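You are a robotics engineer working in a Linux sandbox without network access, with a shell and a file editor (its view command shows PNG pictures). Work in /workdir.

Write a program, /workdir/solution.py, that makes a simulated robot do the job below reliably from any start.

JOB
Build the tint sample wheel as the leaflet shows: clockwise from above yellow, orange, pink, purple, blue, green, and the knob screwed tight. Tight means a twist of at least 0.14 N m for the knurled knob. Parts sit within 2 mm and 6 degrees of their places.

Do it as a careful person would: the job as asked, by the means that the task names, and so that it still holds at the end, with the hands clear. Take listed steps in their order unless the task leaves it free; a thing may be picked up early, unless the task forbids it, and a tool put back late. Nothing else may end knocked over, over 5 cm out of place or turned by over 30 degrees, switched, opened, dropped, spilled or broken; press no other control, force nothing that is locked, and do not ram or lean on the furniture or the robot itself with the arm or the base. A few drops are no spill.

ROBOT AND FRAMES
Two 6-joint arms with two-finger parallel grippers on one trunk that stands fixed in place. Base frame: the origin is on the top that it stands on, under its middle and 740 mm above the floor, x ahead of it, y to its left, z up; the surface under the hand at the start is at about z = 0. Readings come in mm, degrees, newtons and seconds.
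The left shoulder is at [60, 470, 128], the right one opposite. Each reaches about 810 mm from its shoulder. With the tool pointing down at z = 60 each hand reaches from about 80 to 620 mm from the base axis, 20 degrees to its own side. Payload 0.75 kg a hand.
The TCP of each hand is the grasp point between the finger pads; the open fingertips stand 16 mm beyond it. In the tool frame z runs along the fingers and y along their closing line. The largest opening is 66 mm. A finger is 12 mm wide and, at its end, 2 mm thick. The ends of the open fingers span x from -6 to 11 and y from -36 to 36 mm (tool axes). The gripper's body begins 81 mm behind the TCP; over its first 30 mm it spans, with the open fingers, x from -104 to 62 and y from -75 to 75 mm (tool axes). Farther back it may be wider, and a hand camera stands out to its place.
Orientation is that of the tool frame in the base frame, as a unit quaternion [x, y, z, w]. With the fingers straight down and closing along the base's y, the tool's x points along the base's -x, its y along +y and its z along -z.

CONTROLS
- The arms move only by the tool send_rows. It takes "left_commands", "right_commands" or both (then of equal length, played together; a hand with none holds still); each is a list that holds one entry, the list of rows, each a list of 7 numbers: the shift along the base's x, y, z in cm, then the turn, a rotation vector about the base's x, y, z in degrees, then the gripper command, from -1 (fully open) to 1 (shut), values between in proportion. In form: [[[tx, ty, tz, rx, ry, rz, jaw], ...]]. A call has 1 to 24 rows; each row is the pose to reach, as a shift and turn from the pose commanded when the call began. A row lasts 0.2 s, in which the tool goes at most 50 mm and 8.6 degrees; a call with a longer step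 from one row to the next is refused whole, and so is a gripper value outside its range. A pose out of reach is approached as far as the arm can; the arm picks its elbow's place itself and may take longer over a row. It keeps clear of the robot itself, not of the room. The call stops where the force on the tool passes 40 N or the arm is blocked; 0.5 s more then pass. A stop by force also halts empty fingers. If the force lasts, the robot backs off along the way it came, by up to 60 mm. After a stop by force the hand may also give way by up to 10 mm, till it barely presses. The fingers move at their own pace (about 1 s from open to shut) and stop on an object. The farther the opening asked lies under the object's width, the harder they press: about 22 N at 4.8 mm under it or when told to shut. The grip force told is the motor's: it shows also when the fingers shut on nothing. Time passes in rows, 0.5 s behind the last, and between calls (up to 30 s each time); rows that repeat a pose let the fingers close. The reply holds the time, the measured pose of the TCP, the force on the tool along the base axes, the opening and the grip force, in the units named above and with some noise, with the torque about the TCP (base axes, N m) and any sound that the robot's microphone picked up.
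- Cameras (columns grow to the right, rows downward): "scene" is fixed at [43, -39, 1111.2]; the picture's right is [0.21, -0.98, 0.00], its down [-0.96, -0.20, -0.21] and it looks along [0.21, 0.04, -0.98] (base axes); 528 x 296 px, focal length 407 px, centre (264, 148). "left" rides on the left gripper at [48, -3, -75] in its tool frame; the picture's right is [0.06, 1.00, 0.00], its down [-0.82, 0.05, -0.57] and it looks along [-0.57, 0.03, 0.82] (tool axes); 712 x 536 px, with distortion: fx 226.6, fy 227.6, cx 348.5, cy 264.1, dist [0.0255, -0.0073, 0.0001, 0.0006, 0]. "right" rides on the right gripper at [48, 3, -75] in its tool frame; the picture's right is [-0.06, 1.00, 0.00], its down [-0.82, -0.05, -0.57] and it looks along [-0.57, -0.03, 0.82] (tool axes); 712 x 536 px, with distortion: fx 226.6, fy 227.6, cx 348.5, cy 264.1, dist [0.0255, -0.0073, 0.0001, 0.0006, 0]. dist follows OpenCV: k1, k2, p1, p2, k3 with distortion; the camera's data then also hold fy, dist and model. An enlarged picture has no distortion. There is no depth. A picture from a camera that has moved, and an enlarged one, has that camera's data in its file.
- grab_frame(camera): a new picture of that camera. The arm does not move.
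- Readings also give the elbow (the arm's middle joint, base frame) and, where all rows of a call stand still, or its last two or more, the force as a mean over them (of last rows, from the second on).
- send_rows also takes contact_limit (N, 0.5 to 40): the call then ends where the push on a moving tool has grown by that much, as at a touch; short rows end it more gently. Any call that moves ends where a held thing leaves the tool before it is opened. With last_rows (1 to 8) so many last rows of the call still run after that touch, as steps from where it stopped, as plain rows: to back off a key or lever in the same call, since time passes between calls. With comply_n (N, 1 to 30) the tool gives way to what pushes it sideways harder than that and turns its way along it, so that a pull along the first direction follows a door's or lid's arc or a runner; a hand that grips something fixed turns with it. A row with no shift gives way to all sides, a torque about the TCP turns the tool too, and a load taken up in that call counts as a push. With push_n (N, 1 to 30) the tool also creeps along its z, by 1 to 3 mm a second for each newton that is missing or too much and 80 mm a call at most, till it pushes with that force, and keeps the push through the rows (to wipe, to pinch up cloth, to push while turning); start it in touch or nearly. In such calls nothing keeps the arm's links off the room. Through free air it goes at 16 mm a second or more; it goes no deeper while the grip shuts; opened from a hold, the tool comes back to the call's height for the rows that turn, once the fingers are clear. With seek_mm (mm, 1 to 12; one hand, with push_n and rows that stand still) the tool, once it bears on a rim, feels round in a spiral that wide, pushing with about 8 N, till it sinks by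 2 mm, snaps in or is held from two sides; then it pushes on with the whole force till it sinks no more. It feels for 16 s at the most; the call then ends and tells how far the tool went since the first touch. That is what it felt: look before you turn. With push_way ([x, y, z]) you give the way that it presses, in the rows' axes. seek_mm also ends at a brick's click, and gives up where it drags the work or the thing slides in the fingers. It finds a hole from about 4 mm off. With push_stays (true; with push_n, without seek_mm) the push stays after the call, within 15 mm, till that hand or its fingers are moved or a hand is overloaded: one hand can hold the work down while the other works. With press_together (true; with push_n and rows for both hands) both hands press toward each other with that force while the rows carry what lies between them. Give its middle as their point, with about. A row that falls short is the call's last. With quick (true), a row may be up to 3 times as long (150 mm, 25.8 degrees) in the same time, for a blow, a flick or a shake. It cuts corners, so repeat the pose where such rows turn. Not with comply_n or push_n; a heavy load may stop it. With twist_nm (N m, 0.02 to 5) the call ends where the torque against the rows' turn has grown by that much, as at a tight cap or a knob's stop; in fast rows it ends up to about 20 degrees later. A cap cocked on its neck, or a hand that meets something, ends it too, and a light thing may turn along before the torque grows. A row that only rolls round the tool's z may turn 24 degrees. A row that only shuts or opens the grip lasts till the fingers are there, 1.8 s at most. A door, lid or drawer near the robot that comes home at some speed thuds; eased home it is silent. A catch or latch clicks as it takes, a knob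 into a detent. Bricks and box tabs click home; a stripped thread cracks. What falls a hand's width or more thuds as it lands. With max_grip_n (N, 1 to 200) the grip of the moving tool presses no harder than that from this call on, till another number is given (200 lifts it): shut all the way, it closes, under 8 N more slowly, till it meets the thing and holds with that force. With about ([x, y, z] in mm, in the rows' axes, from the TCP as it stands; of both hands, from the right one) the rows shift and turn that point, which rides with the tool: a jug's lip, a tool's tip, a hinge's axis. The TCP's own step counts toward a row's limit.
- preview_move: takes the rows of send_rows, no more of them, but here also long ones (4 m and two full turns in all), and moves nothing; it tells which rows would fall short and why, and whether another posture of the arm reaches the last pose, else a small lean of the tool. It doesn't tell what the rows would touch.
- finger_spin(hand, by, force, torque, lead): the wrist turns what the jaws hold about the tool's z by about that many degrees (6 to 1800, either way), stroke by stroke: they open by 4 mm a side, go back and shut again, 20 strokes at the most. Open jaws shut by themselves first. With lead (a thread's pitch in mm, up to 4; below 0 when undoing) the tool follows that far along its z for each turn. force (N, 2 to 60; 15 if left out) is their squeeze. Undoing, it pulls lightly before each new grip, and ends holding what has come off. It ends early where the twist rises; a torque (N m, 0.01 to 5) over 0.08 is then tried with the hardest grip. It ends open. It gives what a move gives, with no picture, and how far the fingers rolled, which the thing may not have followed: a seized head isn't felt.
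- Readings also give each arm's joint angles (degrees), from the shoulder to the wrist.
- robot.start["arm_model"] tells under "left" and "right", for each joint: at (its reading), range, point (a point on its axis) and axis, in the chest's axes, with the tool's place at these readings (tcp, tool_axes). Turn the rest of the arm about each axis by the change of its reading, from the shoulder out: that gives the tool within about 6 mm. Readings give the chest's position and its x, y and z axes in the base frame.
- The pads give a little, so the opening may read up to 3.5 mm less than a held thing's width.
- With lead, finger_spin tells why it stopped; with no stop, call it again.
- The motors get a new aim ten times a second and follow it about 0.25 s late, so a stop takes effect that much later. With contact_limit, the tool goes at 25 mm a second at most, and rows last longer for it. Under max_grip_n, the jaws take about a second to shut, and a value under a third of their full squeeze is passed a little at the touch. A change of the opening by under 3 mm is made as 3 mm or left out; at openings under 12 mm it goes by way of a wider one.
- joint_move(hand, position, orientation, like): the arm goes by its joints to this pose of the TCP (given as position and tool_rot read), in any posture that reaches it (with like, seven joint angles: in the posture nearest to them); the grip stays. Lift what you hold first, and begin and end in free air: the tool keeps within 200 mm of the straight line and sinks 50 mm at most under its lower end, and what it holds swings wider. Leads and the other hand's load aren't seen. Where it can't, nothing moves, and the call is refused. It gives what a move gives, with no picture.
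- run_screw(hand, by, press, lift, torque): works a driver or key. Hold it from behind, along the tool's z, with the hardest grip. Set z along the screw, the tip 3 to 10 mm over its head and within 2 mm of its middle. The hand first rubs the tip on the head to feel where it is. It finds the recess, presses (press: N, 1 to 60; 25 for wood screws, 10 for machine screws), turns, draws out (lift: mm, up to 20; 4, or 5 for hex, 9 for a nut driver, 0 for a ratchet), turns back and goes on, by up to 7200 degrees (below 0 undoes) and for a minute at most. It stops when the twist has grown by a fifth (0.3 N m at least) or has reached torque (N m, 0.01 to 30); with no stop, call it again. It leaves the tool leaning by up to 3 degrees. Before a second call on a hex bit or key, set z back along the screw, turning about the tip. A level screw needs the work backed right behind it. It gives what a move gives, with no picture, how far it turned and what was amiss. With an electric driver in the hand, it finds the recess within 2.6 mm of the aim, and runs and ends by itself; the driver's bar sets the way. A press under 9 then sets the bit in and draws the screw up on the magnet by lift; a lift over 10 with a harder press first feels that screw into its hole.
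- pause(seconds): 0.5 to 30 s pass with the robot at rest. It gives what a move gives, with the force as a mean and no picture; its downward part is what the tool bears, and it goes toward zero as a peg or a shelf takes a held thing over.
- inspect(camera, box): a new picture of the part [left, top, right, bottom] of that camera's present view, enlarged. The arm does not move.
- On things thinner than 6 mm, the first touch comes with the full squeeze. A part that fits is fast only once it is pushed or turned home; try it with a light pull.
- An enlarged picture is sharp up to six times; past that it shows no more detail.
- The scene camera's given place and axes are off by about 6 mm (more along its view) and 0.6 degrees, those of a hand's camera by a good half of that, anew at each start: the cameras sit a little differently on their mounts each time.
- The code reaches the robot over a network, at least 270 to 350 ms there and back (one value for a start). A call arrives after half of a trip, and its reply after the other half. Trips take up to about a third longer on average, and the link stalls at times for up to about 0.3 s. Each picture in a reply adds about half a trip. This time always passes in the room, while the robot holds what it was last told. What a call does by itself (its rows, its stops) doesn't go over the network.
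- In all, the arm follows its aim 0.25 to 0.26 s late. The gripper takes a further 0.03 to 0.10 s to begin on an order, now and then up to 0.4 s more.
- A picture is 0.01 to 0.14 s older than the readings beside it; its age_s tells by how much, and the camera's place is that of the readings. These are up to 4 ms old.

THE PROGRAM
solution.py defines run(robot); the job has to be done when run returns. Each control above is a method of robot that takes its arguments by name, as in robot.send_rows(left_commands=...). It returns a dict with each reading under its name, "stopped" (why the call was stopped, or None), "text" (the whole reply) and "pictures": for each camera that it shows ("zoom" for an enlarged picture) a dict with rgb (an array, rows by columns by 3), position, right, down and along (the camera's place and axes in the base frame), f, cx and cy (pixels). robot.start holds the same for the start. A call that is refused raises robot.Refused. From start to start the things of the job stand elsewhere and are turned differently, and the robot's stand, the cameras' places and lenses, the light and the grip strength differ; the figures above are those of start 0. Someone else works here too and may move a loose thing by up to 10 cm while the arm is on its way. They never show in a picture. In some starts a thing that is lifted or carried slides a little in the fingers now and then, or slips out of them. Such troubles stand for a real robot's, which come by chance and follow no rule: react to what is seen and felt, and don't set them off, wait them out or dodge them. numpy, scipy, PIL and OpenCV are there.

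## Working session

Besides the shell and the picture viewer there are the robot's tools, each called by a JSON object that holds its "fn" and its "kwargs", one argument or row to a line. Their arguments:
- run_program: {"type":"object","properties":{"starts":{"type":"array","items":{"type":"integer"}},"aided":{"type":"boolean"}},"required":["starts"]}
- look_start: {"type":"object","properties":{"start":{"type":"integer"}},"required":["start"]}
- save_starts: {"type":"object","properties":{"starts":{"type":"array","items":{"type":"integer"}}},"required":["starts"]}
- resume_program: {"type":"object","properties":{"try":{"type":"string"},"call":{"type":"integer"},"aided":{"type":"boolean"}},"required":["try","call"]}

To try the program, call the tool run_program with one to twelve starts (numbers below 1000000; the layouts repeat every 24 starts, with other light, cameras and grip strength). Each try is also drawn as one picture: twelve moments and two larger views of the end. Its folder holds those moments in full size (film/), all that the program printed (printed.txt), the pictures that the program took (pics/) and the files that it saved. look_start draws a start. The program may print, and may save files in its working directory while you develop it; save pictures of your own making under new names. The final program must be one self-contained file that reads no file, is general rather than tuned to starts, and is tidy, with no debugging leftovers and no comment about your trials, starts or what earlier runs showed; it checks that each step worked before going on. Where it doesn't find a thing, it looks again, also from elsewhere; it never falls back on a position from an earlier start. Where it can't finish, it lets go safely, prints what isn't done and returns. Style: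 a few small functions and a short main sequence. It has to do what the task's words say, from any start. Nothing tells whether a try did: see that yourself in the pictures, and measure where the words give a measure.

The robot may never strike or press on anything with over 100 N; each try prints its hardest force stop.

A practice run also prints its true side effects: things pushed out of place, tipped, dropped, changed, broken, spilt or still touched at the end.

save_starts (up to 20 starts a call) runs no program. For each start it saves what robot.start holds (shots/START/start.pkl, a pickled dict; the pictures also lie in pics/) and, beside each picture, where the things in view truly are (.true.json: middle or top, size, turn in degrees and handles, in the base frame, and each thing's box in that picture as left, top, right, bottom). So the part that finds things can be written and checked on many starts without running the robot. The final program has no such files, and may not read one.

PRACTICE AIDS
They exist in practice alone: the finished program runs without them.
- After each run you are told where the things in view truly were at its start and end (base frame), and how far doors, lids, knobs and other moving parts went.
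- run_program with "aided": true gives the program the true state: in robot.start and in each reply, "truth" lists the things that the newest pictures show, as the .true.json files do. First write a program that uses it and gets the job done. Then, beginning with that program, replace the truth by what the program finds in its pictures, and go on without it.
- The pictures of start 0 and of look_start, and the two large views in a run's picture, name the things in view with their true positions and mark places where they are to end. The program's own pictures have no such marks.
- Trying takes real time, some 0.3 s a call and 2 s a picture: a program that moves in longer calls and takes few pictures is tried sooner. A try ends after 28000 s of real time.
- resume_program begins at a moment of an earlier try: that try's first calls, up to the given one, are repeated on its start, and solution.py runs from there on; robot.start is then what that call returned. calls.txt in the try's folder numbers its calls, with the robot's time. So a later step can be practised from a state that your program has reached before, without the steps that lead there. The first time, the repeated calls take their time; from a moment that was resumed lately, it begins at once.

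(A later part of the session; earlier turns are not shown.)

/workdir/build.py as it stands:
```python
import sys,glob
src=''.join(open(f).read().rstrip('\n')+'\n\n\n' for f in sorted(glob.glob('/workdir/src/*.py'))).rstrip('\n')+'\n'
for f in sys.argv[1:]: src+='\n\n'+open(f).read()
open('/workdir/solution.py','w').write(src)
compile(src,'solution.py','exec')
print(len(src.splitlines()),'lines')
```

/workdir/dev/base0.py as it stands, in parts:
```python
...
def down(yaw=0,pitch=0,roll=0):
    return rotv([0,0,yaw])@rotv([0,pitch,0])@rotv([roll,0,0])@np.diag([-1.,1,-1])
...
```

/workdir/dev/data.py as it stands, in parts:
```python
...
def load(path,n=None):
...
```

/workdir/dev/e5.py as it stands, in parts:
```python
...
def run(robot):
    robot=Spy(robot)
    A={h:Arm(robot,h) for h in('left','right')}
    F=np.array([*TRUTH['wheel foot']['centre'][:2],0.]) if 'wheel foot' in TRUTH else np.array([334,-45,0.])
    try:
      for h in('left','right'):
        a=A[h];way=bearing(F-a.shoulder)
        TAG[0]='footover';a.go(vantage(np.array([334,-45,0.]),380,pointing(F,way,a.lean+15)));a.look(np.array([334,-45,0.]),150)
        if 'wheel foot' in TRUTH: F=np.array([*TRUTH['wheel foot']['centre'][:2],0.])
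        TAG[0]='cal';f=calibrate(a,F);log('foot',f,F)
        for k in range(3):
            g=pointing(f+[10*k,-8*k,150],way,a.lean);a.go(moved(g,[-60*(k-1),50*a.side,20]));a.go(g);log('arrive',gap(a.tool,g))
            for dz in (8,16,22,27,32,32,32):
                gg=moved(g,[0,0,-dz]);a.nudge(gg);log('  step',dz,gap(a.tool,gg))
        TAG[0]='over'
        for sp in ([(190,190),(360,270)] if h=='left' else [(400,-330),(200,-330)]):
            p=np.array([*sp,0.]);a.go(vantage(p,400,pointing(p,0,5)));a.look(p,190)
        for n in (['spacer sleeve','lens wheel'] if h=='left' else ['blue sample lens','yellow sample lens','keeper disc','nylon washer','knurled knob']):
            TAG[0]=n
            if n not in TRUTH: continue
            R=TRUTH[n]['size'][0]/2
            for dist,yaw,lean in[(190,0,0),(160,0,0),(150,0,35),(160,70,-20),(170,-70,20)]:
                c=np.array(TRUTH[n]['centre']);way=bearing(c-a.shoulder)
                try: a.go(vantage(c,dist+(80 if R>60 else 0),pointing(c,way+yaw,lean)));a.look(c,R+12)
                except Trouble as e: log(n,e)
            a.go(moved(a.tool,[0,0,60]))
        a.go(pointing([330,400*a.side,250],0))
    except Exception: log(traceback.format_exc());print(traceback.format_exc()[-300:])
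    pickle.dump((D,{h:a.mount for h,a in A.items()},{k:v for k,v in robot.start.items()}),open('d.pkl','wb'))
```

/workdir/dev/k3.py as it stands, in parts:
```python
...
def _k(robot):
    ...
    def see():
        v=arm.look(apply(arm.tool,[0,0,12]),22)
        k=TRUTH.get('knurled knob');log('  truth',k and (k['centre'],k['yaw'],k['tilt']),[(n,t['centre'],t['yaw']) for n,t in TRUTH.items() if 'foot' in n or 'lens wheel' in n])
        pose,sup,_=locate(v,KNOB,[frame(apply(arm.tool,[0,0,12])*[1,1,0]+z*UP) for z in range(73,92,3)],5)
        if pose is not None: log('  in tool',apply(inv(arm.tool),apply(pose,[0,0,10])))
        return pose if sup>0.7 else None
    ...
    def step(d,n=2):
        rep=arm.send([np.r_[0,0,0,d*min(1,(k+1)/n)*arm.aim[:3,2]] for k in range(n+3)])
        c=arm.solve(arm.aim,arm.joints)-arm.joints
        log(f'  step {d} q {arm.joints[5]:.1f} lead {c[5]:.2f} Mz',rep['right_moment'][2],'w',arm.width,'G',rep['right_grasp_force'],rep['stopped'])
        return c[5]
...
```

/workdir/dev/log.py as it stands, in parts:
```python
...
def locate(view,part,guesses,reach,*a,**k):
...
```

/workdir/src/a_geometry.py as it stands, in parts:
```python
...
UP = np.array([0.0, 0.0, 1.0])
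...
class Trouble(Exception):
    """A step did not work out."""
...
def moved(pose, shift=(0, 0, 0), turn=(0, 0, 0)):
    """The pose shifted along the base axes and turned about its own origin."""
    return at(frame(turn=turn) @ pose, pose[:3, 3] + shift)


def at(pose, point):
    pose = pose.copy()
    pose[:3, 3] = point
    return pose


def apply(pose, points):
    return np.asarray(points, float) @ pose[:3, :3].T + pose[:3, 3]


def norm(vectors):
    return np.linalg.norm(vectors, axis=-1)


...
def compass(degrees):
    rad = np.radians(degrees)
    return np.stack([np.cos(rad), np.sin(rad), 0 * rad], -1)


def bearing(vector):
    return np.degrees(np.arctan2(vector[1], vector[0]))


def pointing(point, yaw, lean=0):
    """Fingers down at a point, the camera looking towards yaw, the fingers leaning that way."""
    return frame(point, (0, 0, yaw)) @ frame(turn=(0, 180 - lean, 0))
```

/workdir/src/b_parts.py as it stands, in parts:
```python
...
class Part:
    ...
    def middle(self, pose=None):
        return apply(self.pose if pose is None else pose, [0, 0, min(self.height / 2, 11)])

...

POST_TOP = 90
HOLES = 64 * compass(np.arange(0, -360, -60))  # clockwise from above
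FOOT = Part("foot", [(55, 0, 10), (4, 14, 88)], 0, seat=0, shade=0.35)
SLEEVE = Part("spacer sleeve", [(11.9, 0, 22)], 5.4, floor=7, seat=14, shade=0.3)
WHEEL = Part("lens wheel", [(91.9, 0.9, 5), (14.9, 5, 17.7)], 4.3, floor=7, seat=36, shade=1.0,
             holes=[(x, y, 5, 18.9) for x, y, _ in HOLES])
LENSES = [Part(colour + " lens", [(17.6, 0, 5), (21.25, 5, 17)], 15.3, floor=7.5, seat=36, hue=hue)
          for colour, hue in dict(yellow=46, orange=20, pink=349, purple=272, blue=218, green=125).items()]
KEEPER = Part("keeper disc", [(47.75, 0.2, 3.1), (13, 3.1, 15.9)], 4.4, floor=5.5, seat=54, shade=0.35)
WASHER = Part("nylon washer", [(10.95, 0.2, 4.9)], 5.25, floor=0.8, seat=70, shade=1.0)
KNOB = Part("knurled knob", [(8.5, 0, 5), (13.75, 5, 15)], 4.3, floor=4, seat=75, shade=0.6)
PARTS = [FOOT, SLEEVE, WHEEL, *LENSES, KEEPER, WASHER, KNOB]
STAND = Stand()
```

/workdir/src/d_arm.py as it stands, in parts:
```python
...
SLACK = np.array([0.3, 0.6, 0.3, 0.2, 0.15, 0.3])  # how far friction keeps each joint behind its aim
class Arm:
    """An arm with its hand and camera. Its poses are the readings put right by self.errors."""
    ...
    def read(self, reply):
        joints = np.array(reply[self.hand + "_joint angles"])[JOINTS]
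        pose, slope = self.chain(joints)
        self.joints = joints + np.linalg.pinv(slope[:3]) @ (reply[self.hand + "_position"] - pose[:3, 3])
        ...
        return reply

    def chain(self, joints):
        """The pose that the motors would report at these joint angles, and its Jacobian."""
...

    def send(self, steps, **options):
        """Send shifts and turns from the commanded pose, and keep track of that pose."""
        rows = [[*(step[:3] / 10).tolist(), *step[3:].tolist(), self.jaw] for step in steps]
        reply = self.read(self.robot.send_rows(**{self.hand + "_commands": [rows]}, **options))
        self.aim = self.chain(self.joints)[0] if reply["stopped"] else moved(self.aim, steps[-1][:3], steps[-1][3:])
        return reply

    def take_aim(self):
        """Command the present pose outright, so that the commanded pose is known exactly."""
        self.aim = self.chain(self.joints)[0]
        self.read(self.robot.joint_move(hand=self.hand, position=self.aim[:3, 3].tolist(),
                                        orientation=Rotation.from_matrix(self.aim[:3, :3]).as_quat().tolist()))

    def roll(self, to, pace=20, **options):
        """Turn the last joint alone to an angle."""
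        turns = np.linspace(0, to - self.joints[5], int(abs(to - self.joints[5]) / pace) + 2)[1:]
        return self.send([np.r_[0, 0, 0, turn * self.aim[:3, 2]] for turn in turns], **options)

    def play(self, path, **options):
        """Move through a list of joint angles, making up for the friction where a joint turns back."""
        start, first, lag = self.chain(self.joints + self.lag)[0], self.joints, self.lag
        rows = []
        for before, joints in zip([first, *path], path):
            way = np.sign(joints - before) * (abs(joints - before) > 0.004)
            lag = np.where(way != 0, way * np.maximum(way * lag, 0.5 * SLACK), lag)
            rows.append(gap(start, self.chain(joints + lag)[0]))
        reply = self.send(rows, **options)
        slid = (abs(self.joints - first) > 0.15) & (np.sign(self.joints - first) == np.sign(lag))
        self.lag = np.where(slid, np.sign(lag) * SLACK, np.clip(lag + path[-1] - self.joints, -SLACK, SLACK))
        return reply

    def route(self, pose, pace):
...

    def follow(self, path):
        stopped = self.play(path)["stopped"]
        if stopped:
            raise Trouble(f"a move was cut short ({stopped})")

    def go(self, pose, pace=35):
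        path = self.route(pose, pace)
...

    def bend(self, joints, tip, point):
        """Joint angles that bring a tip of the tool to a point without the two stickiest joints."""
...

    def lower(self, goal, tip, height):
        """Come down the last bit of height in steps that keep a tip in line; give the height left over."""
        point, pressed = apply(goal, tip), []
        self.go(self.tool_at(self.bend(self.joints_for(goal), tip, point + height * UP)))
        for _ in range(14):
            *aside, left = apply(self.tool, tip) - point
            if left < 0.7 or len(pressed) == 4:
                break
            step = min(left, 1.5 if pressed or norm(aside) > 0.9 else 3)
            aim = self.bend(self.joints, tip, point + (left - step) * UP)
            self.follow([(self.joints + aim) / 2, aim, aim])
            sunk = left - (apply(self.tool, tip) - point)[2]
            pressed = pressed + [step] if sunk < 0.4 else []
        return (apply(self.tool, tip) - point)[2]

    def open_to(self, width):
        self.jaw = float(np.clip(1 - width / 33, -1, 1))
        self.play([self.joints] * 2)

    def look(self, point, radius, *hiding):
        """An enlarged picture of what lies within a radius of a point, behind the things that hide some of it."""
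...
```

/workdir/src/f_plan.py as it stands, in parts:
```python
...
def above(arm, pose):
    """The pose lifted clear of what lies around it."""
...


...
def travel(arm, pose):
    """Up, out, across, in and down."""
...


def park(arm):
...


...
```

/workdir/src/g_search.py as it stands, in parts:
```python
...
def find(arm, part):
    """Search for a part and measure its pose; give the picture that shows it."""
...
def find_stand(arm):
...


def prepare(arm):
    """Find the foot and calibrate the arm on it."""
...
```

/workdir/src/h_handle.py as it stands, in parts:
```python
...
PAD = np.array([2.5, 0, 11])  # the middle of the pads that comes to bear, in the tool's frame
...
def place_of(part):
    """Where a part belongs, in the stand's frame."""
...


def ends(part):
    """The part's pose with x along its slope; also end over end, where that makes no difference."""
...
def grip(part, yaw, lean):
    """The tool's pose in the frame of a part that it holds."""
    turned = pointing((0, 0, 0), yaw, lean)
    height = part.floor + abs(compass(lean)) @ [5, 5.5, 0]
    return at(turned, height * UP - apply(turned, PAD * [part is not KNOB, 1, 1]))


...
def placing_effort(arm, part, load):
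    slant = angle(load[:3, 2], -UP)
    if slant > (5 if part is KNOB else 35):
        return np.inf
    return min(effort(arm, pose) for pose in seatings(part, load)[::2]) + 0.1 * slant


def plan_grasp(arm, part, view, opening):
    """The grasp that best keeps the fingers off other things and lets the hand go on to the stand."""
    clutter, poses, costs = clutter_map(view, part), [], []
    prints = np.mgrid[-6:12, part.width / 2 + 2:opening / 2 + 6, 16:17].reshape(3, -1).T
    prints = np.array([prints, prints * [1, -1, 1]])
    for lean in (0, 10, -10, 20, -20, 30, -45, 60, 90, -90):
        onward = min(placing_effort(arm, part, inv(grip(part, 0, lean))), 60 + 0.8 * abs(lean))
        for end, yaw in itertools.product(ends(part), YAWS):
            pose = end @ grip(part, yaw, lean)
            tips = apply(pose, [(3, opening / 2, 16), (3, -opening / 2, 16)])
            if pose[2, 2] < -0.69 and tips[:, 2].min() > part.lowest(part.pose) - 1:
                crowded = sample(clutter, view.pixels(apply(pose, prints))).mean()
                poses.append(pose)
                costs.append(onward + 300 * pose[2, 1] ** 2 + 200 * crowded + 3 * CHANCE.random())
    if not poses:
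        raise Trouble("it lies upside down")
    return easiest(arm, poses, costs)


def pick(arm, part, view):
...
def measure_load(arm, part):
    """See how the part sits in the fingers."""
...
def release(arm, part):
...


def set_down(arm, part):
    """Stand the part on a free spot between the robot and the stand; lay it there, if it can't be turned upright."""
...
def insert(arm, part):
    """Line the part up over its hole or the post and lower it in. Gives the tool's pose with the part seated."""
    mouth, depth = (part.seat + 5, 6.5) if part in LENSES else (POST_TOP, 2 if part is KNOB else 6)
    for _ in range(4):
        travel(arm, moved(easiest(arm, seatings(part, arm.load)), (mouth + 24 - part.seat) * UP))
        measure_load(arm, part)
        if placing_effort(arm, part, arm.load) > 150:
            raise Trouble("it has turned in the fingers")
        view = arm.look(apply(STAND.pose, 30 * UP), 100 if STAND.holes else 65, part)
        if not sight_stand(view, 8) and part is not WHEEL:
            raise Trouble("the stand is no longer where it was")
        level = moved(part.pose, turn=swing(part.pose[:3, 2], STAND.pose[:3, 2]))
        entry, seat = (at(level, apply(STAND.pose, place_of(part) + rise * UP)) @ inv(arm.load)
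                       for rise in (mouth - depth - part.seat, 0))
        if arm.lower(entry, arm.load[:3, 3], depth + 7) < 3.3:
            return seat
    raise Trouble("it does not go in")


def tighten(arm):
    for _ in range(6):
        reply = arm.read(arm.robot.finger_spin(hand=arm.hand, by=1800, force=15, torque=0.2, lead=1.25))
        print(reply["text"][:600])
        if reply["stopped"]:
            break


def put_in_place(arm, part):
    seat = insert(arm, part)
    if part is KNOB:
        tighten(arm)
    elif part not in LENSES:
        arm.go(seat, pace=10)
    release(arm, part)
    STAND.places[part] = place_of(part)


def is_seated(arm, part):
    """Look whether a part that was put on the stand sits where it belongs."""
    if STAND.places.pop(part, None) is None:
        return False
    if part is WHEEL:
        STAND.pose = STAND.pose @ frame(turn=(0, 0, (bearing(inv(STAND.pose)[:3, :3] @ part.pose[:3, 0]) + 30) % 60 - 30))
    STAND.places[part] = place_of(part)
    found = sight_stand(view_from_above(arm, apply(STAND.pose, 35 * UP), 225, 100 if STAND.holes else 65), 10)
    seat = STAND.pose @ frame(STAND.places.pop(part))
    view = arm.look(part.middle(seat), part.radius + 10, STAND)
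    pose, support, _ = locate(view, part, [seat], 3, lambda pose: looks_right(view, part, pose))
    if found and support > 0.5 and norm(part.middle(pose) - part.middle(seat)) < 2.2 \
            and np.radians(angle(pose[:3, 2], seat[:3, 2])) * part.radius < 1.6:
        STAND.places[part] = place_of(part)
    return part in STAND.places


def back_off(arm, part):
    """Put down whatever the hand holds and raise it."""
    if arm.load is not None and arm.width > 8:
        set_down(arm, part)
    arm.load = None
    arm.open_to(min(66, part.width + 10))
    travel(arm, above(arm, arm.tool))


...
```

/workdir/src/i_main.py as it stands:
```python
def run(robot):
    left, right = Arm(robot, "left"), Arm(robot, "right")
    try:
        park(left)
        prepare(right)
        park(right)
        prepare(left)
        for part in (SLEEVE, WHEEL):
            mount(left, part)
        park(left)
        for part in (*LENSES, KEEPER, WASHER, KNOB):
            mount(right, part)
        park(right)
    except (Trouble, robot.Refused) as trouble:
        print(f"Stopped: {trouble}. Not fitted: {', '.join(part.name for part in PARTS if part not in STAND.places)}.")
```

```bash
cd /workdir && cut -c1-170 runs/020_start0/log.txt | grep -v "locate" | sed 's/lens wheel/W/;s/wheel foot/F/;s/\.0\b//g'
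```

```text
[1]   truth ([360, -51, 83], -77, 0) [('W', [360, -51, 45], -85), ('F', [360, -51, 45], -97)]
[1]   in tool [-1.01  0.5  10.24]
[2]   aim [ 0.27 -0.32  2.31]
[3]   aim [-0.34  1.16 -0.55]
[4]   aim [ 0.79 -1.13 -0.5 ]
[5]   aim [-0.56 -0.09 -0.49]
[6]    open_to 0.00 -> 26.6
[7]   truth ([360, -51, 83], -76, 0) [('W', [360, -51, 45], -85), ('F', [360, -51, 45], -97)]
[7]   in tool [3.05 0.37 7.46]
[8]   step 40 q -111.3 lead 0.71 Mz 0.11 w 26.6 G 22.1 None
[9]   truth ([360, -51, 83], -115, 0) [('W', [360, -51, 45], -86), ('F', [360, -51, 45], -97)]
[9]   in tool [3.83 0.79 7.83]
[10]   step 2 q -108.9 lead 0.31 Mz 0.13 w 26.6 G 21.8 None
[11]   step 2 q -106.8 lead 0.21 Mz 0.08 w 26.6 G 21.7 None
[12]   step 2 q -105 lead 0.41 Mz 0.13 w 26.6 G 22.1 None
[13]   truth ([360, -52, 83], -121, 0) [('W', [360, -52, 45], -86), ('F', [360, -52, 45], -97)]
[13]   in tool [3.85 0.43 7.73]
[14]   step 2 q -102.8 lead 0.21 Mz 0.06 w 26.6 G 22.2 None
[15]   step 2 q -101 lead 0.41 Mz 0.08 w 26.7 G 21.7 None
[16]   step 2 q -98.9 lead 0.31 Mz 0.1 w 26.7 G 22.1 None
[17]   truth ([360, -52, 83], -127, 0) [('W', [360, -52, 45], -86), ('F', [360, -52, 45], -97)]
[17]   in tool [4.01 0.56 8.08]
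[18]   step 2 q -97 lead 0.41 Mz 0.12 w 26.6 G 21.8 None
[19]   step 2 q -95.2 lead 0.61 Mz 0.13 w 26.6 G 22.4 None
[20]   step 2 q -93 lead 0.41 Mz 0.13 w 26.6 G 22.3 None
[21]   truth ([360, -52, 83], -132, 0) [('W', [360, -52, 45], -86), ('F', [360, -52, 45], -97)]
[21]   in tool [4.47 0.39 7.82]
[22]   step 2 q -90.8 lead 0.21 Mz 0.14 w 26.7 G 22 None
[23]   step 2 q -89.2 lead 0.61 Mz 0.17 w 26.6 G 21.8 None
[24]   step 2 q -87.2 lead 0.61 Mz 0.18 w 26.7 G 21.9 None
[25]   truth ([360, -52, 83], -137, 0) [('W', [359, -52, 45], -86), ('F', [360, -52, 45], -98)]
[25]   in tool [4.5  0.33 8.04]
[26]   step 2 q -85.1 lead 0.51 Mz 0.21 w 26.7 G 21.8 None
[27]   step 2 q -83.2 lead 0.61 Mz 0.21 w 26.7 G 22.4 None
[28]   step 2 q -81.4 lead 0.81 Mz 0.23 w 26.7 G 22.1 None
[29]   truth ([360, -53, 83], -141, 0) [('W', [359, -53, 45], -86), ('F', [360, -53, 45], -98)]
[29]   in tool [4.3  0.53 8.15]
[30]   step 2 q -79.4 lead 0.81 Mz 0.28 w 26.7 G 22.1 None
[31]   step 2 q -77.1 lead 0.51 Mz 0.22 w 26.7 G 22.5 None
[32]   step 2 q -75.3 lead 0.71 Mz 0.27 w 26.7 G 21.8 None
[33]   truth ([360, -53, 83], -146, 0) [('W', [359, -53, 45], -87), ('F', [360, -53, 45], -99)]
[33]   in tool [4.47 0.51 7.94]
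[34]   step 2 q -73.3 lead 0.71 Mz 0.29 w 26.7 G 21.7 None
[35]   step 2 q -71.7 lead 1.11 Mz 0.3 w 26.7 G 22 None
[36]   step 2 q -69.6 lead 1.01 Mz 0.3 w 26.9 G 21.7 None
[37]   truth ([360, -54, 83], -150, 0) [('W', [359, -54, 45], -88), ('F', [360, -54, 45], -99)]
[37]   in tool [4.71 0.21 8.42]
[38]   step 2 q -67.3 lead 0.71 Mz 0.3 w 26.9 G 22.1 None
[39]   step 2 q -65.4 lead 0.81 Mz 0.33 w 26.9 G 22.4 None
[40]   step 2 q -63.2 lead 0.61 Mz 0.25 w 26.9 G 22 None
[41]   truth ([360, -54, 83], -153, 0) [('W', [359, -54, 45], -88), ('F', [360, -54, 45], -100)]
[41]   in tool [4.79 0.21 8.31]
[42]   step 2 q -61.4 lead 0.81 Mz 0.28 w 27 G 21.5 None
[43]   step 2 q -59.5 lead 0.91 Mz 0.28 w 27 G 22.7 None
[44]   step 2 q -57.5 lead 0.91 Mz 0.23 w 27 G 22 None
[45]   truth ([360, -54, 83], -153, 0) [('W', [359, -54, 45], -88), ('F', [360, -54, 45], -100)]
[45]   in tool [4.55 0.22 8.61]
[46]   step 2 q -55.4 lead 0.81 Mz 0.25 w 27 G 21.8 None
[47]   step 2 q -53 lead 0.41 Mz 0.12 w 26.9 G 21.6 None
[48]   step 2 q -51 lead 0.41 Mz 0.15 w 26.9 G 21.9 None
[49]   truth ([360, -54, 83], -153, 0) [('W', [359, -54, 45], -88), ('F', [360, -54, 45], -100)]
[49]   in tool [3.92 0.03 8.53]
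[50]   step 2 q -48.9 lead 0.31 Mz 0.17 w 26.9 G 22.8 None
[51]   step 2 q -47.3 lead 0.71 Mz 0.14 w 26.7 G 22 None
[52]   step 2 q -45.2 lead 0.61 Mz 0.2 w 26.6 G 21.9 None
[53]   truth ([360, -54, 83], -153, 0) [('W', [359, -54, 45], -88), ('F', [360, -54, 45], -100)]
[53]   in tool [ 3.36 -0.06  8.27]
[54]   step 2 q -43.1 lead 0.51 Mz 0.19 w 26.6 G 22.4 None
[55]   step 2 q -41.2 lead 0.60 Mz 0.29 w 26.6 G 21.3 None
[56]   step 2 q -39.3 lead 0.70 Mz 0.19 w 26.6 G 22.3 None
[57]   truth ([359, -54, 83], -153, 0) [('W', [359, -54, 45], -88), ('F', [359, -54, 45], -100)]
[57]   in tool [ 2.91 -0.02  8.45]
[58]   step 2 q -37.2 lead 0.60 Mz 0.25 w 26.6 G 21.9 None
[59]   step 2 q -35.1 lead 0.50 Mz 0.22 w 26.7 G 21.7 None
[60]   step 2 q -33 lead 0.40 Mz 0.16 w 26.7 G 21.6 None
[61]   truth ([359, -54, 83], -153, 0) [('W', [359, -54, 45], -88), ('F', [359, -54, 45], -100)]
[61]   in tool [2.52 0.27 8.72]
[62]   step 2 q -31 lead 0.40 Mz 0.22 w 26.6 G 22.3 None
[63]   step 2 q -28.9 lead 0.30 Mz 0.17 w 26.4 G 22 None
[64]   step 2 q -27 lead 0.40 Mz 0.16 w 26.6 G 21.9 None
[65]   truth ([359, -54, 83], -153, 0) [('W', [359, -54, 45], -88), ('F', [359, -54, 45], -100)]
[65]   in tool [ 2.18 -0.02  9.07]
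[66]   step 2 q -25.2 lead 0.60 Mz 0.23 w 26.6 G 21.8 None
[67]   step 2 q -23.1 lead 0.50 Mz 0.25 w 26.6 G 21.9 None
[68]   step 2 q -21.1 lead 0.50 Mz 0.25 w 26.7 G 22.2 None
[69]   truth ([359, -54, 83], -153, 0) [('W', [359, -54, 45], -88), ('F', [359, -54, 45], -100)]
[69]   in tool [ 1.67 -0.18  9.04]
[70]   step 2 q -19.1 lead 0.50 Mz 0.29 w 26.9 G 22.6 None
[71]   step 2 q -17.4 lead 0.80 Mz 0.28 w 26.9 G 22.2 None
[72]   step 2 q -15.2 lead 0.60 Mz 0.22 w 26.9 G 22.3 None
[73]   truth ([359, -54, 83], -154, 0) [('W', [359, -54, 45], -89), ('F', [359, -54, 45], -100)]
[73]   in tool [ 1.34 -0.06  9.11]
[74]   step 2 q -12.9 lead 0.29 Mz 0.24 w 27 G 21.8 None
[75]   step 2 q -10.9 lead 0.29 Mz 0.19 w 27 G 22 None
[76]   step 2 q -9.2 lead 0.59 Mz 0.2 w 27 G 21.8 None
[77]   truth ([359, -54, 83], -154, 0) [('W', [359, -54, 45], -89), ('F', [359, -54, 45], -100)]
[77]   in tool [ 1.31 -0.33  8.83]
[78]   step 2 q -7 lead 0.39 Mz 0.15 w 26.9 G 21.9 None
[79]   step 2 q -4.7 lead 0.09 Mz 0.08 w 26.9 G 22.5 None
[80]   step 2 q -3.1 lead 0.49 Mz 0.12 w 26.9 G 22.2 None
[81]   truth ([359, -54, 83], -154, 0) [('W', [359, -54, 45], -89), ('F', [359, -54, 45], -100)]
[81]   in tool [ 0.52 -0.18  9.02]
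[82]   step 2 q -1 lead 0.39 Mz 0.16 w 26.7 G 22.1 None
[83]   step 2 q 1.1 lead 0.29 Mz 0.19 w 26.6 G 21.6 None
[84]   step 2 q 3 lead 0.39 Mz 0.24 w 26.6 G 22.2 None
[85]   truth ([359, -54, 83], -154, 0) [('W', [359, -54, 45], -89), ('F', [359, -54, 45], -100)]
[85]   in tool [ 0.86 -0.24  8.68]
[86]   step 2 q 4.9 lead 0.49 Mz 0.29 w 26.6 G 22.5 None
[87]   step 2 q 7.1 lead 0.29 Mz 0.24 w 26.6 G 21.9 None
[88]   step 2 q 9.1 lead 0.29 Mz 0.24 w 26.7 G 21.9 None
[89]   truth ([359, -54, 83], -154, 0) [('W', [359, -54, 45], -89), ('F', [359, -54, 45], -100)]
[89]   in tool [ 0.99 -0.41  8.85]
[90]   step -2 q 8 lead -0.61 Mz -0.15 w 26.7 G 22 None
[91]   truth ([359, -54, 83], -154, 0) [('W', [359, -54, 45], -89), ('F', [359, -54, 45], -100)]
[91]   in tool [ 0.88 -0.1   8.75]
[92]    open_to 40.00 -> 39.7
[93]   truth ([359, -54, 83], -154, 0) [('W', [359, -54, 45], -89), ('F', [359, -54, 45], -100)]
[93]   in tool [ 0.31 -0.69 10.21]
[95]   truth ([359, -54, 83], -154, 0) [('W', [359, -54, 45], -89), ('F', [359, -54, 45], -100)]
[95]   in tool [-1.27 -0.14 40.73]
```

```bash
cd /workdir && cat > dev/peek.py <<'E'
def run(robot):
    r=robot.grab_frame(camera='right')
    print(r['right_position'],r['right_width'],[(t['name'],t['centre'],t['tilt'],t['yaw']) for t in r['truth'] if 'lens' in t['name']])
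    r=robot.grab_frame(camera='scene')
E
python3 build.py dev/peek.py
```

```text
984 lines
```

{"fn": "resume_program", "kwargs": {
  "try": "017_start0",
  "call": 366,
  "aided": true
}}

```text
start 0: the program crashed; ended at 657 s after 1 calls; force stops 0; side effects: tint green is still touched; picture: runs/021_start0/film.png
truly, at the start (base frame, mm): spacer sleeve middle [212.0, 130.0, 11.0], turned -64.0 degrees; lens wheel middle [389.0, 275.0, 27.0], turned -87.0 degrees; yellow sample lens middle [319.0, -337.0, 21.0], turned 28.0 degrees; orange sample lens middle [247.0, -226.0, 21.0], turned -56.0 degrees; pink sample lens middle [339.0, -403.0, 21.0], turned -90.0 degrees; purple sample lens middle [215.0, -446.0, 11.0], turned 19.0 degrees; blue sample lens middle [339.0, -247.0, 21.0], turned -90.0 degrees; green sample lens middle [202.0, -327.0, 9.0], turned 89.0 degrees; keeper disc middle [429.0, -257.0, 20.0], turned -90.0 degrees; nylon washer middle [429.0, -350.0, 22.0], turned -90.0 degrees; knurled knob middle [460.0, -393.0, 20.0], turned -22.0 degrees; right tint wheel parts board middle [359.0, -325.0, 12.0], turned -90.0 degrees; left tint wheel parts board middle [372.0, 256.0, 12.0], turned -87.0 degrees
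truly, at the end (base frame, mm): lens wheel middle [359.0, -45.0, 45.0], turned -75.0 degrees; yellow sample lens middle [421.0, -29.0, 44.0], turned 41.0 degrees; orange sample lens middle [404.0, -91.0, 46.0], turned -71.0 degrees; purple sample lens middle [297.0, -61.0, 45.0], turned 58.0 degrees; blue sample lens middle [315.0, 2.0, 47.0], turned 175.0 degrees; green sample lens middle [377.0, 16.0, 44.0], turned 19.0 degrees; keeper disc middle [429.0, -257.0, 20.0], turned -90.0 degrees; nylon washer middle [429.0, -350.0, 22.0], turned -90.0 degrees; knurled knob middle [460.0, -393.0, 20.0], turned -22.0 degrees; wheel foot middle [359.0, -45.0, 45.0], turned -90.0 degrees; left tint wheel parts board middle [368.0, 257.0, 12.0], turned -87.0 degrees; tint wheel leaflet middle [617.0, -124.0, 133.0], turned -88.0 degrees; right tint wheel parts board middle [359.0, -325.0, 12.0], turned -90.0 degrees
Traceback (most recent call last):
  File "solution.py", line 983, in run
    print(r['right_position'],r['right_width'],[(t['name'],t['centre'],t['tilt'],t['yaw']) for t in r['truth'] if 'lens' in t['name']])
          ~^^^^^^^^^^^^^^^^^^
KeyError: 'right_position'
```

```bash
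cd /workdir && cat > dev/peek.py <<'E'
def run(robot):
    r=robot.grab_frame(camera='right')
    print([(t['name'],t['centre'],t['tilt'],t['yaw']) for t in r['truth'] if 'lens' in t['name']])
E
python3 build.py dev/peek.py; ls runs/021_start0/pics | tail -3; cp runs/021_start0/pics/$(ls runs/021_start0/pics | grep right.png | tail -1) pics/p366.png
```

```text
983 lines
416_right.json
416_right.png
```

{"fn": "resume_program", "kwargs": {
  "try": "017_start0",
  "call": 363,
  "aided": true
}}

```text
start 0: the program ran to its end; ended at 653 s after 1 calls; force stops 0; side effects: tint green is still touched; tint green does not stay where it was left; picture: runs/022_start0/film.png
truly, at the start (base frame, mm): spacer sleeve middle [212.0, 130.0, 11.0], turned -64.0 degrees; lens wheel middle [389.0, 275.0, 27.0], turned -87.0 degrees; yellow sample lens middle [319.0, -337.0, 21.0], turned 28.0 degrees; orange sample lens middle [247.0, -226.0, 21.0], turned -56.0 degrees; pink sample lens middle [339.0, -403.0, 21.0], turned -90.0 degrees; purple sample lens middle [215.0, -446.0, 11.0], turned 19.0 degrees; blue sample lens middle [339.0, -247.0, 21.0], turned -90.0 degrees; green sample lens middle [202.0, -327.0, 9.0], turned 89.0 degrees; keeper disc middle [429.0, -257.0, 20.0], turned -90.0 degrees; nylon washer middle [429.0, -350.0, 22.0], turned -90.0 degrees; knurled knob middle [460.0, -393.0, 20.0], turned -22.0 degrees; right tint wheel parts board middle [359.0, -325.0, 12.0], turned -90.0 degrees; left tint wheel parts board middle [372.0, 256.0, 12.0], turned -87.0 degrees
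truly, at the end (base frame, mm): lens wheel middle [359.0, -45.0, 45.0], turned -75.0 degrees; yellow sample lens middle [421.0, -29.0, 45.0], turned 41.0 degrees; orange sample lens middle [405.0, -90.0, 45.0], turned -70.0 degrees; purple sample lens middle [298.0, -62.0, 45.0], turned 60.0 degrees; blue sample lens middle [314.0, 0.0, 45.0], turned -97.0 degrees; green sample lens middle [377.0, 18.0, 51.0], turned 19.0 degrees; keeper disc middle [429.0, -257.0, 20.0], turned -90.0 degrees; nylon washer middle [429.0, -350.0, 22.0], turned -90.0 degrees; knurled knob middle [460.0, -393.0, 20.0], turned -22.0 degrees; wheel foot middle [359.0, -45.0, 45.0], turned -90.0 degrees; left tint wheel parts board middle [368.0, 257.0, 12.0], turned -87.0 degrees; tint wheel leaflet middle [617.0, -124.0, 133.0], turned -88.0 degrees; right tint wheel parts board middle [359.0, -325.0, 12.0], turned -90.0 degrees
[('lens wheel', [359.0, -45.0, 45.0], 0, -75.0), ('yellow sample lens', [421.0, -29.0, 45.0], 0, 41.0), ('orange sample lens', [405.0, -90.0, 45.0], 0, -70.0), ('pink sample lens', [343.0, -107.0, 44.0], 0, -107.0), ('purple sample lens', [298.0, -62.0, 45.0], 0, 60.0), ('blue sample lens', [314.0, 0.0, 45.0], 0, -97.0), ('green sample lens', [377.0, 18.0, 51.0], 0, 19.0)]
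```

View /workdir/runs/021_start0/film.png

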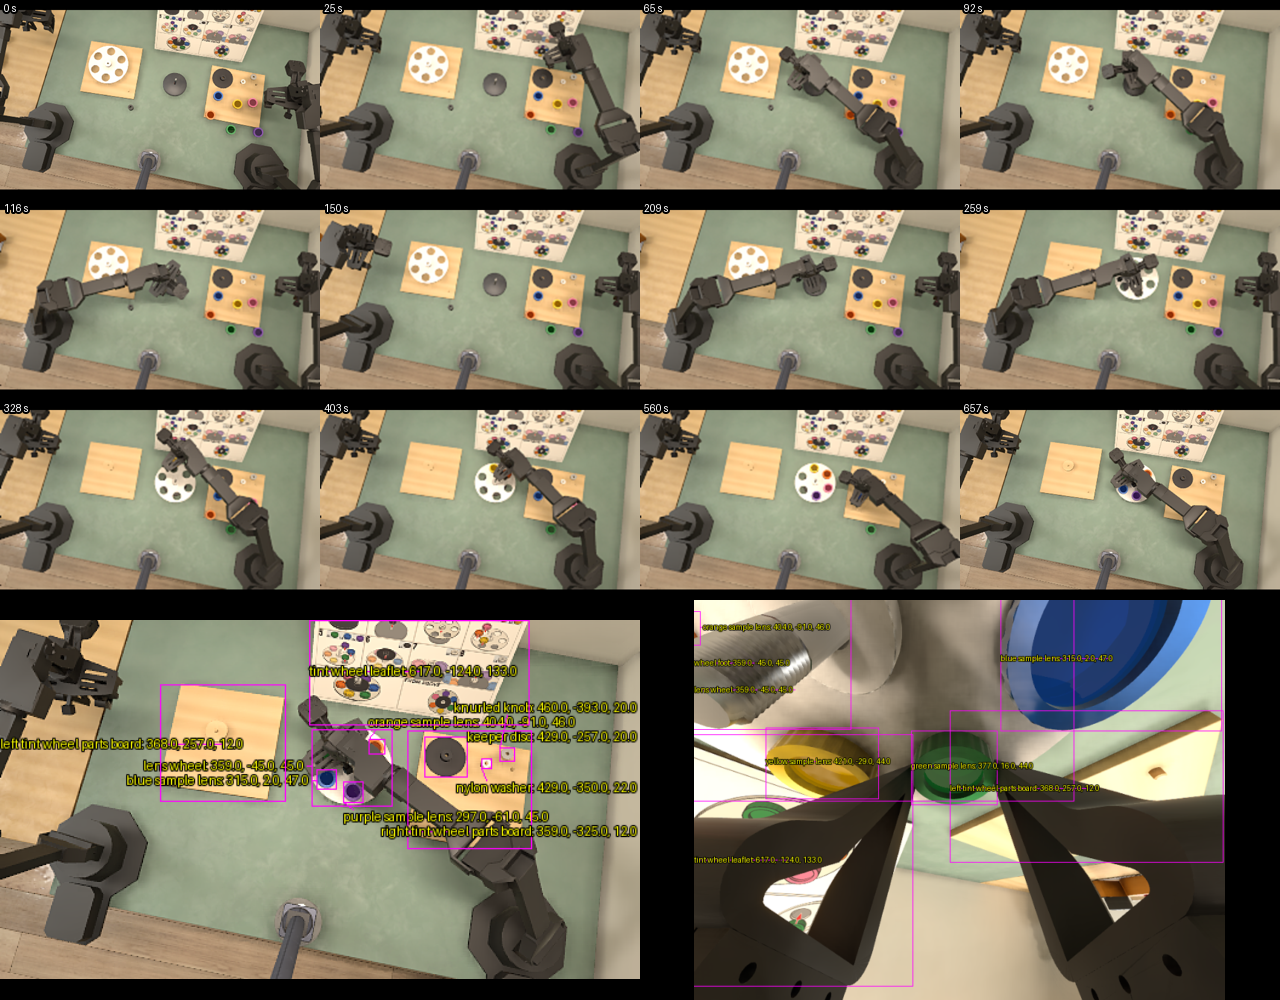

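```bash
cd /workdir && python3 - <<'E'
import pickle,json,glob,collections
s=pickle.load(open('shots/0/start.pkl','rb'))
print(s['arm_model']['left']['axis'], s['arm_model']['left']['tool_axes'])
for n in range(12):
    fs=glob.glob(f'shots/{n}/pics/*scene*.true.json')
    if not fs: continue
    d=json.load(open(fs[0])); d=d if isinstance(d,list) else d['things']
    print(n,[(t['name'].split()[0],t['centre'][:2],t['tilt']) for t in d if t['tilt']>3], [(t['name'].split()[0],t['centre'][:2]) for t in d if t['tilt']<=3 and t['foot_top_z'][0]<3 and 'board' not in t['name'] and 'leaflet' not in t['name']])
E
ls shots
```

```text
[[0.0, 0.0, -1.0], [-0.006, 1.0, 0.0], [0.0, 0.0, 0.0], [-0.006, 1.0, 0.0], [-0.9872, -0.0059, -0.1592], [-0.0057, 1.0, -0.0017], [0.0208, 0.0018, 0.9998]] [[-0.9998, -0.0011, 0.02], [-0.0011, 1.0, -0.0017], [-0.02, -0.0018, -0.9998]]
0 [('purple', [215.0, -446.0], 10)] [('spacer', [212.0, 130.0]), ('green', [202.0, -327.0])]
1 [('lens', [365.0, 323.0], 4), ('pink', [278.0, -459.0], 33), ('green', [170.0, -240.0], 24), ('keeper', [372.0, -194.0], 14)] [('spacer', [163.0, 205.0]), ('orange', [125.0, -313.0]), ('wheel', [309.0, -45.0])]
2 [('spacer', [167.0, 176.0], 90)] [('green', [135.0, -304.0]), ('wheel', [309.0, -45.0])]
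3 [('blue', [266.0, -192.0], 35), ('knurled', [383.0, -465.0], 90)] [('spacer', [125.0, 107.0]), ('green', [128.0, -264.0]), ('red', [223.0, 829.0])]
4 [('lens', [335.0, 350.0], 4)] [('spacer', [138.0, 168.0]), ('orange', [138.0, -301.0]), ('green', [126.0, -220.0]), ('red', [223.0, 829.0])]
5 [('spacer', [222.0, 186.0], 90), ('orange', [244.0, -188.0], 25), ('pink', [454.0, -467.0], 22)] [('purple', [188.0, -425.0]), ('green', [206.0, -300.0]), ('wheel', [359.0, -45.0]), ('red', [273.0, 829.0])]
6 [('spacer', [230.0, 103.0], 90), ('lens', [387.0, 332.0], 4), ('pink', [308.0, -460.0], 31), ('blue', [407.0, -462.0], 27)] [('orange', [192.0, -210.0]), ('purple', [199.0, -447.0]), ('green', [211.0, -305.0]), ('wheel', [359.0, -45.0])]
7 [('spacer', [152.0, 168.0], 90), ('lens', [316.0, 372.0], 4), ('pink', [439.0, -431.0], 27)] [('orange', [118.0, -250.0]), ('purple', [158.0, -358.0]), ('wheel', [309.0, -45.0])]
8 [('blue', [346.0, -192.0], 35)] [('purple', [186.0, -279.0]), ('green', [170.0, -349.0]), ('wheel', [359.0, -45.0])]
9 [('purple', [233.0, -446.0], 30)] [('green', [168.0, -287.0]), ('wheel', [359.0, -45.0])]
10 [] [('orange', [201.0, -205.0]), ('purple', [185.0, -315.0]), ('red', [273.0, 829.0]), ('wheel', [359.0, -45.0])]
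11 [('spacer', [185.0, 193.0], 34), ('yellow', [442.0, -353.0], 34), ('purple', [231.0, -459.0], 32)] [('orange', [151.0, -332.0]), ('wheel', [309.0, -45.0]), ('red', [223.0, 829.0])]
0
1
10
11
2
3
4
5
6
7
8
9
```

```bash
cd /workdir && python3 - <<'E'
s=open('src/d_arm.py').read()
a=s.index("    def take_aim(self):"); b=s.index("    def play(self, path")
s=s[:a]+'''    def take_aim(self):
        """Command the present pose outright, so that the commanded pose is known exactly."""
        self.aim = self.chain(self.joints)[0]
        self.read(self.robot.joint_move(
            hand=self.hand, position=self.aim[:3, 3].tolist(), like=np.insert(self.joints, 2, 0).tolist(),
            orientation=Rotation.from_matrix(self.aim[:3, :3]).as_quat().tolist()))

    def roll(self, to):
        """Turn the last joint alone to a clockwise angle; give the torque with which it ends."""
        turn = to + self.side * self.joints[5]
        for _ in range(legs := int(abs(turn) / 170) + 1):
            turns = np.linspace(0, turn / legs, int(abs(turn) / legs / 18) + 2)[1:]
            reply = self.send([np.r_[0, 0, 0, each * self.aim[:3, 2]] for each in turns])
        return -self.aim[:3, 2] @ reply[self.hand + "_moment"]

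'''+s[b:]
s=s.replace('''    def send(self, steps, **options):
        """Send shifts and turns from the commanded pose, and keep track of that pose."""
        rows = [[*(step[:3] / 10).tolist(), *step[3:].tolist(), self.jaw] for step in steps]
        reply = self.read(self.robot.send_rows(**{self.hand + "_commands": [rows]}, **options))
        self.aim = self.chain(self.joints)[0] if reply["stopped"] else moved(self.aim, steps[-1][:3], steps[-1][3:])
        return reply
''','''    def send(self, steps):
        """Send shifts and turns from the commanded pose, and keep track of that pose."""
        rows = [[*(step[:3] / 10).tolist(), *step[3:].tolist(), self.jaw] for step in steps]
        reply = self.read(self.robot.send_rows(**{self.hand + "_commands": [rows]}))
        if reply["stopped"]:
            self.aim, self.lag = self.chain(self.joints)[0], np.zeros(6)
            raise Trouble(reply["stopped"])
        self.aim = moved(self.aim, steps[-1][:3], steps[-1][3:])
        return reply
''')
s=s.replace("def play(self, path, **options):","def follow(self, path):")
s=s.replace("        reply = self.send(rows, **options)\n","        self.send(rows)\n")
s=s.replace("""np.clip(lag + path[-1] - self.joints, -SLACK, SLACK))
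        return reply
""","""np.clip(lag + path[-1] - self.joints, -SLACK, SLACK))
""")
s=s.replace('''    def follow(self, path):
        stopped = self.play(path)["stopped"]
        if stopped:
            raise Trouble(f"a move was cut short ({stopped})")

''','')
s=s.replace("self.play([self.joints] * 2)","self.follow([self.joints] * 2)")
s=s.replace('''    def lower(self, goal, tip, height):''','''    def nudge(self, tip, point):
        joints = self.bend(self.joints, tip, point)
        self.follow([(self.joints + joints) / 2, joints, joints])

    def centre(self, tip, point):
        """Bring a tip of the tool to a point close by."""
        for _ in range(8):
            miss = apply(self.tool, tip) - point
            if norm(miss * [1, 1, 0.5]) < 0.7:
                break
            self.nudge(tip, point)

    def lower(self, goal, tip, height):''')
s=s.replace('''            aim = self.bend(self.joints, tip, point + (left - step) * UP)
            self.follow([(self.joints + aim) / 2, aim, aim])
''','''            self.nudge(tip, point + (left - step) * UP)
''')
open('src/d_arm.py','w').write(s)

s=open('src/b_parts.py').read()
s=s.replace('''floor=4, seat=75, shade=0.6)''','''floor=5, seat=82.4, shade=0.6)  # where its thread starts''')
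s=s.replace("POST_TOP = 90\n","POST_TOP = 90\n")
open('src/b_parts.py','w').write(s)

s=open('src/h_handle.py').read()
s=s.replace('''    height = part.floor + abs(compass(lean)) @ [5, 5.5, 0]
    return at(turned, height * UP - apply(turned, PAD * [part is not KNOB, 1, 1]))''','''    pad = abs(compass(lean)) @ [5, 5.5, 0]
    return at(turned, (part.floor + pad if abs(lean) <= 90 else part.height - 1 - pad) * UP - apply(turned, PAD))''')
s=s.replace('''    if slant > (5 if part is KNOB else 35):''','''    if slant > 35:''')
s=s.replace("for lean in (0, 10, -10, 20, -20, 30, -45, 60, 90, -90):","for lean in (0, 10, -10, 20, -20, 30, -45, 60, 90, -90, 140, -140):")
s=s.replace('''        raise Trouble("it lies upside down")''','''        raise Trouble("there is no way to grip it")''')
s=s.replace('''    mouth, depth = (part.seat + 5, 6.5) if part in LENSES else (POST_TOP, 2 if part is KNOB else 6)''','''    mouth, depth = (part.seat + 5, 3.8) if part in LENSES else (POST_TOP, 6)''')
s=s.replace("depth + 7) < 3.3:","depth + 7) < depth - 2:")
a=s.index("def tighten(arm):"); b=s.index("def is_seated")
s=s[:a]+'''def put_in_place(arm, part):
    seat = insert(arm, part)
    if part not in (*LENSES, KNOB):
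        arm.go(seat, pace=10)
    release(arm, part)
    STAND.places[part] = place_of(part)


'''+s[b:]
a=s.index("def back_off")
s=s[:a]+'''def fit(arm, part):
    """Fetch a part and put it on, until it is seen to sit in its place. Tells whether it had to be touched."""
    for turn in range(6):
        if is_seated(arm, part):
            return turn > 0
        pick(arm, part, find(arm, part))
        if placing_effort(arm, part, arm.load) < 120:
            put_in_place(arm, part)
        else:
            measure_load(arm, part)
            set_down(arm, part)
    raise Trouble("it does not stay in its place")
'''
open('src/h_handle.py','w').write(s)

open('src/h_knob.py','w').write('''# ---------------------------------------------------------------- screwing the knob down

TIGHT = 0.14  # N m
SCREWED_DOWN = 75.3  # the height of the knob's underside on the washer
STROKE = 160  # the wrist turns from -STROKE to STROKE
PINCH = np.array([1.2, 0, 8])  # where the knurled rim is held, in the tool's frame


def rim(pose):
    return apply(pose, 10 * UP)


def wind_back(arm):
    """Let go of the knob, turn the wrist back and look at the knob; give how far it still has to go down."""
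    arm.open_to(52)
    arm.roll(-STROKE)
    pose, support, _ = locate(arm.look(rim(KNOB.pose), 24), KNOB, [KNOB.pose, moved(KNOB.pose, -1.5 * UP)], 8)
    if support < 0.6:
        raise Trouble("it cannot be made out on the post")
    KNOB.pose = pose
    return pose[2, 3] - STAND.pose[2, 3] - SCREWED_DOWN


def take_hold(arm):
    arm.centre(PINCH, rim(KNOB.pose))
    arm.open_to(0)
    if abs(arm.width - KNOB.width) > 3:
        raise Trouble("the fingers did not close on it")


def quick_stroke(arm):
    take_hold(arm)
    arm.nudge(PINCH, apply(arm.tool, PINCH) - 1.5 * UP)
    arm.roll(STROKE)
    return 0


def feeling_stroke(arm):
    """Turn in small steps, till the knob has been firm for some steps; give the highest twist that it bore."""
    angles = np.arange(5 - STROKE, STROKE + 1, 5)
    friction = np.mean([arm.roll(each) for each in angles[:8]])
    take_hold(arm)
    twists = [0, 0]
    for each in angles[8:]:
        twists.append(arm.roll(each) - friction)
        means = np.convolve(twists, np.ones(3) / 3, "valid")
        if (means[:-8] > TIGHT / 2).any() and means.max() > TIGHT:
            break
    return means.max()


def screw_down(arm, part):
    """Screw the knob down stroke by stroke, until it is seen to be down and felt to be tight."""
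    goal = pointing((0, 0, 0), bearing(part.middle() - arm.shoulder))
    goal = at(goal, rim(part.pose) - apply(goal, PINCH))
    arm.open_to(52)
    travel(arm, moved(goal, 45 * UP))
    arm.take_aim()
    part.pose = locate(arm.look(rim(part.pose), 40), part, [part.pose], 16)[0]
    arm.lower(at(goal, rim(part.pose) - goal[:3, :3] @ PINCH), PINCH, 14)
    twist = 0
    for _ in range(16):
        to_go = wind_back(arm)
        if twist > TIGHT and to_go < 1.3:
            return arm.go(above(arm, arm.tool), pace=20)
        twist = quick_stroke(arm) if to_go > 2 else feeling_stroke(arm)
    raise Trouble("it does not get tight")
''')

open('src/i_main.py','w').write('''# ---------------------------------------------------------------- the job

def back_off(arm):
    """Put down whatever the hand holds and raise it."""
    if arm.load is not None and arm.width > 8:
        set_down(arm, arm.held)
    arm.load = None
    arm.open_to(max(arm.width, arm.held.width + 10))
    travel(arm, above(arm, arm.tool))


def carry_out(step, part, arm, other):
    """Do a step, starting afresh after each mishap; the other arm gets a turn, too."""
    for attempt, (worker, idler) in enumerate([(arm, other)] * 4 + [(other, arm), (arm, other)] * 2):
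        try:
            if attempt:
                back_off(idler)
                back_off(worker)
            park(idler)
            if attempt:
                find_stand(worker)
            return step(worker, part) or attempt > 0
        except (Trouble, arm.robot.Refused) as trouble:
            print(f"{part.name}: {trouble}")
    raise Trouble(f"the {part.name} could not be fitted")


def build(left, right):
    park(left)
    prepare(right)
    park(right)
    prepare(left)
    for part in (SLEEVE, WHEEL):
        carry_out(fit, part, left, right)
    for _ in range(4):
        if not any([carry_out(fit, lens, right, left) for lens in LENSES]):
            break
    else:
        raise Trouble("the lenses do not stay in their holes")
    for part in (KEEPER, WASHER, KNOB):
        carry_out(fit, part, right, left)
    carry_out(screw_down, KNOB, right, left)
    park(right)


def run(robot):
    left, right = Arm(robot, "left"), Arm(robot, "right")
    try:
        build(left, right)
    except (Trouble, robot.Refused) as trouble:
        missing = [part.name for part in PARTS if part not in STAND.places]
        print(f"Stopped: {trouble}. Not done: {', '.join(missing + ['tightening the knob'])}.")
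        for arm in (left, right):
            try:
                back_off(arm)
            except (Trouble, robot.Refused):
                arm.open_to(66)
''')
E
grep -n "arm.load\b" src/*.py | cut -c1-150
```

```text
src/h_handle.py:74:    arm.load = inv(arm.tool) @ min(ends(part), key=lambda end: end[:3, 2] @ goal[:3, 2])
src/h_handle.py:82:    view = arm.look(part.middle(arm.tool @ arm.load), part.radius + 8)
src/h_handle.py:83:    guesses = [arm.tool @ frame(PAD + slide * UP, (0, tilt, 0)) @ frame(-PAD) @ arm.load
src/h_handle.py:88:    arm.load = inv(arm.tool) @ part.pose
src/h_handle.py:92:    part.pose, arm.load = arm.tool @ arm.load, None
src/h_handle.py:105:    closing = frame(turn=(0, 0, bearing(inv(arm.load)[:3, 1]) - 90))
src/h_handle.py:109:        poses.append(at(turned, spot - part.lowest(turned) * UP) @ inv(arm.load))
src/h_handle.py:113:    arm.lower(goal, arm.load[:3, 3], 14)
src/h_handle.py:121:        travel(arm, moved(easiest(arm, seatings(part, arm.load)), (mouth + 24 - part.seat) * UP))
src/h_handle.py:123:        if placing_effort(arm, part, arm.load) > 150:
src/h_handle.py:129:        entry, seat = (at(level, apply(STAND.pose, place_of(part) + rise * UP)) @ inv(arm.load)
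src/h_handle.py:131:        if arm.lower(entry, arm.load[:3, 3], depth + 7) < depth - 2:
src/h_handle.py:167:        if placing_effort(arm, part, arm.load) < 120:
src/i_main.py:5:    if arm.load is not None and arm.width > 8:
src/i_main.py:7:    arm.load = None
```

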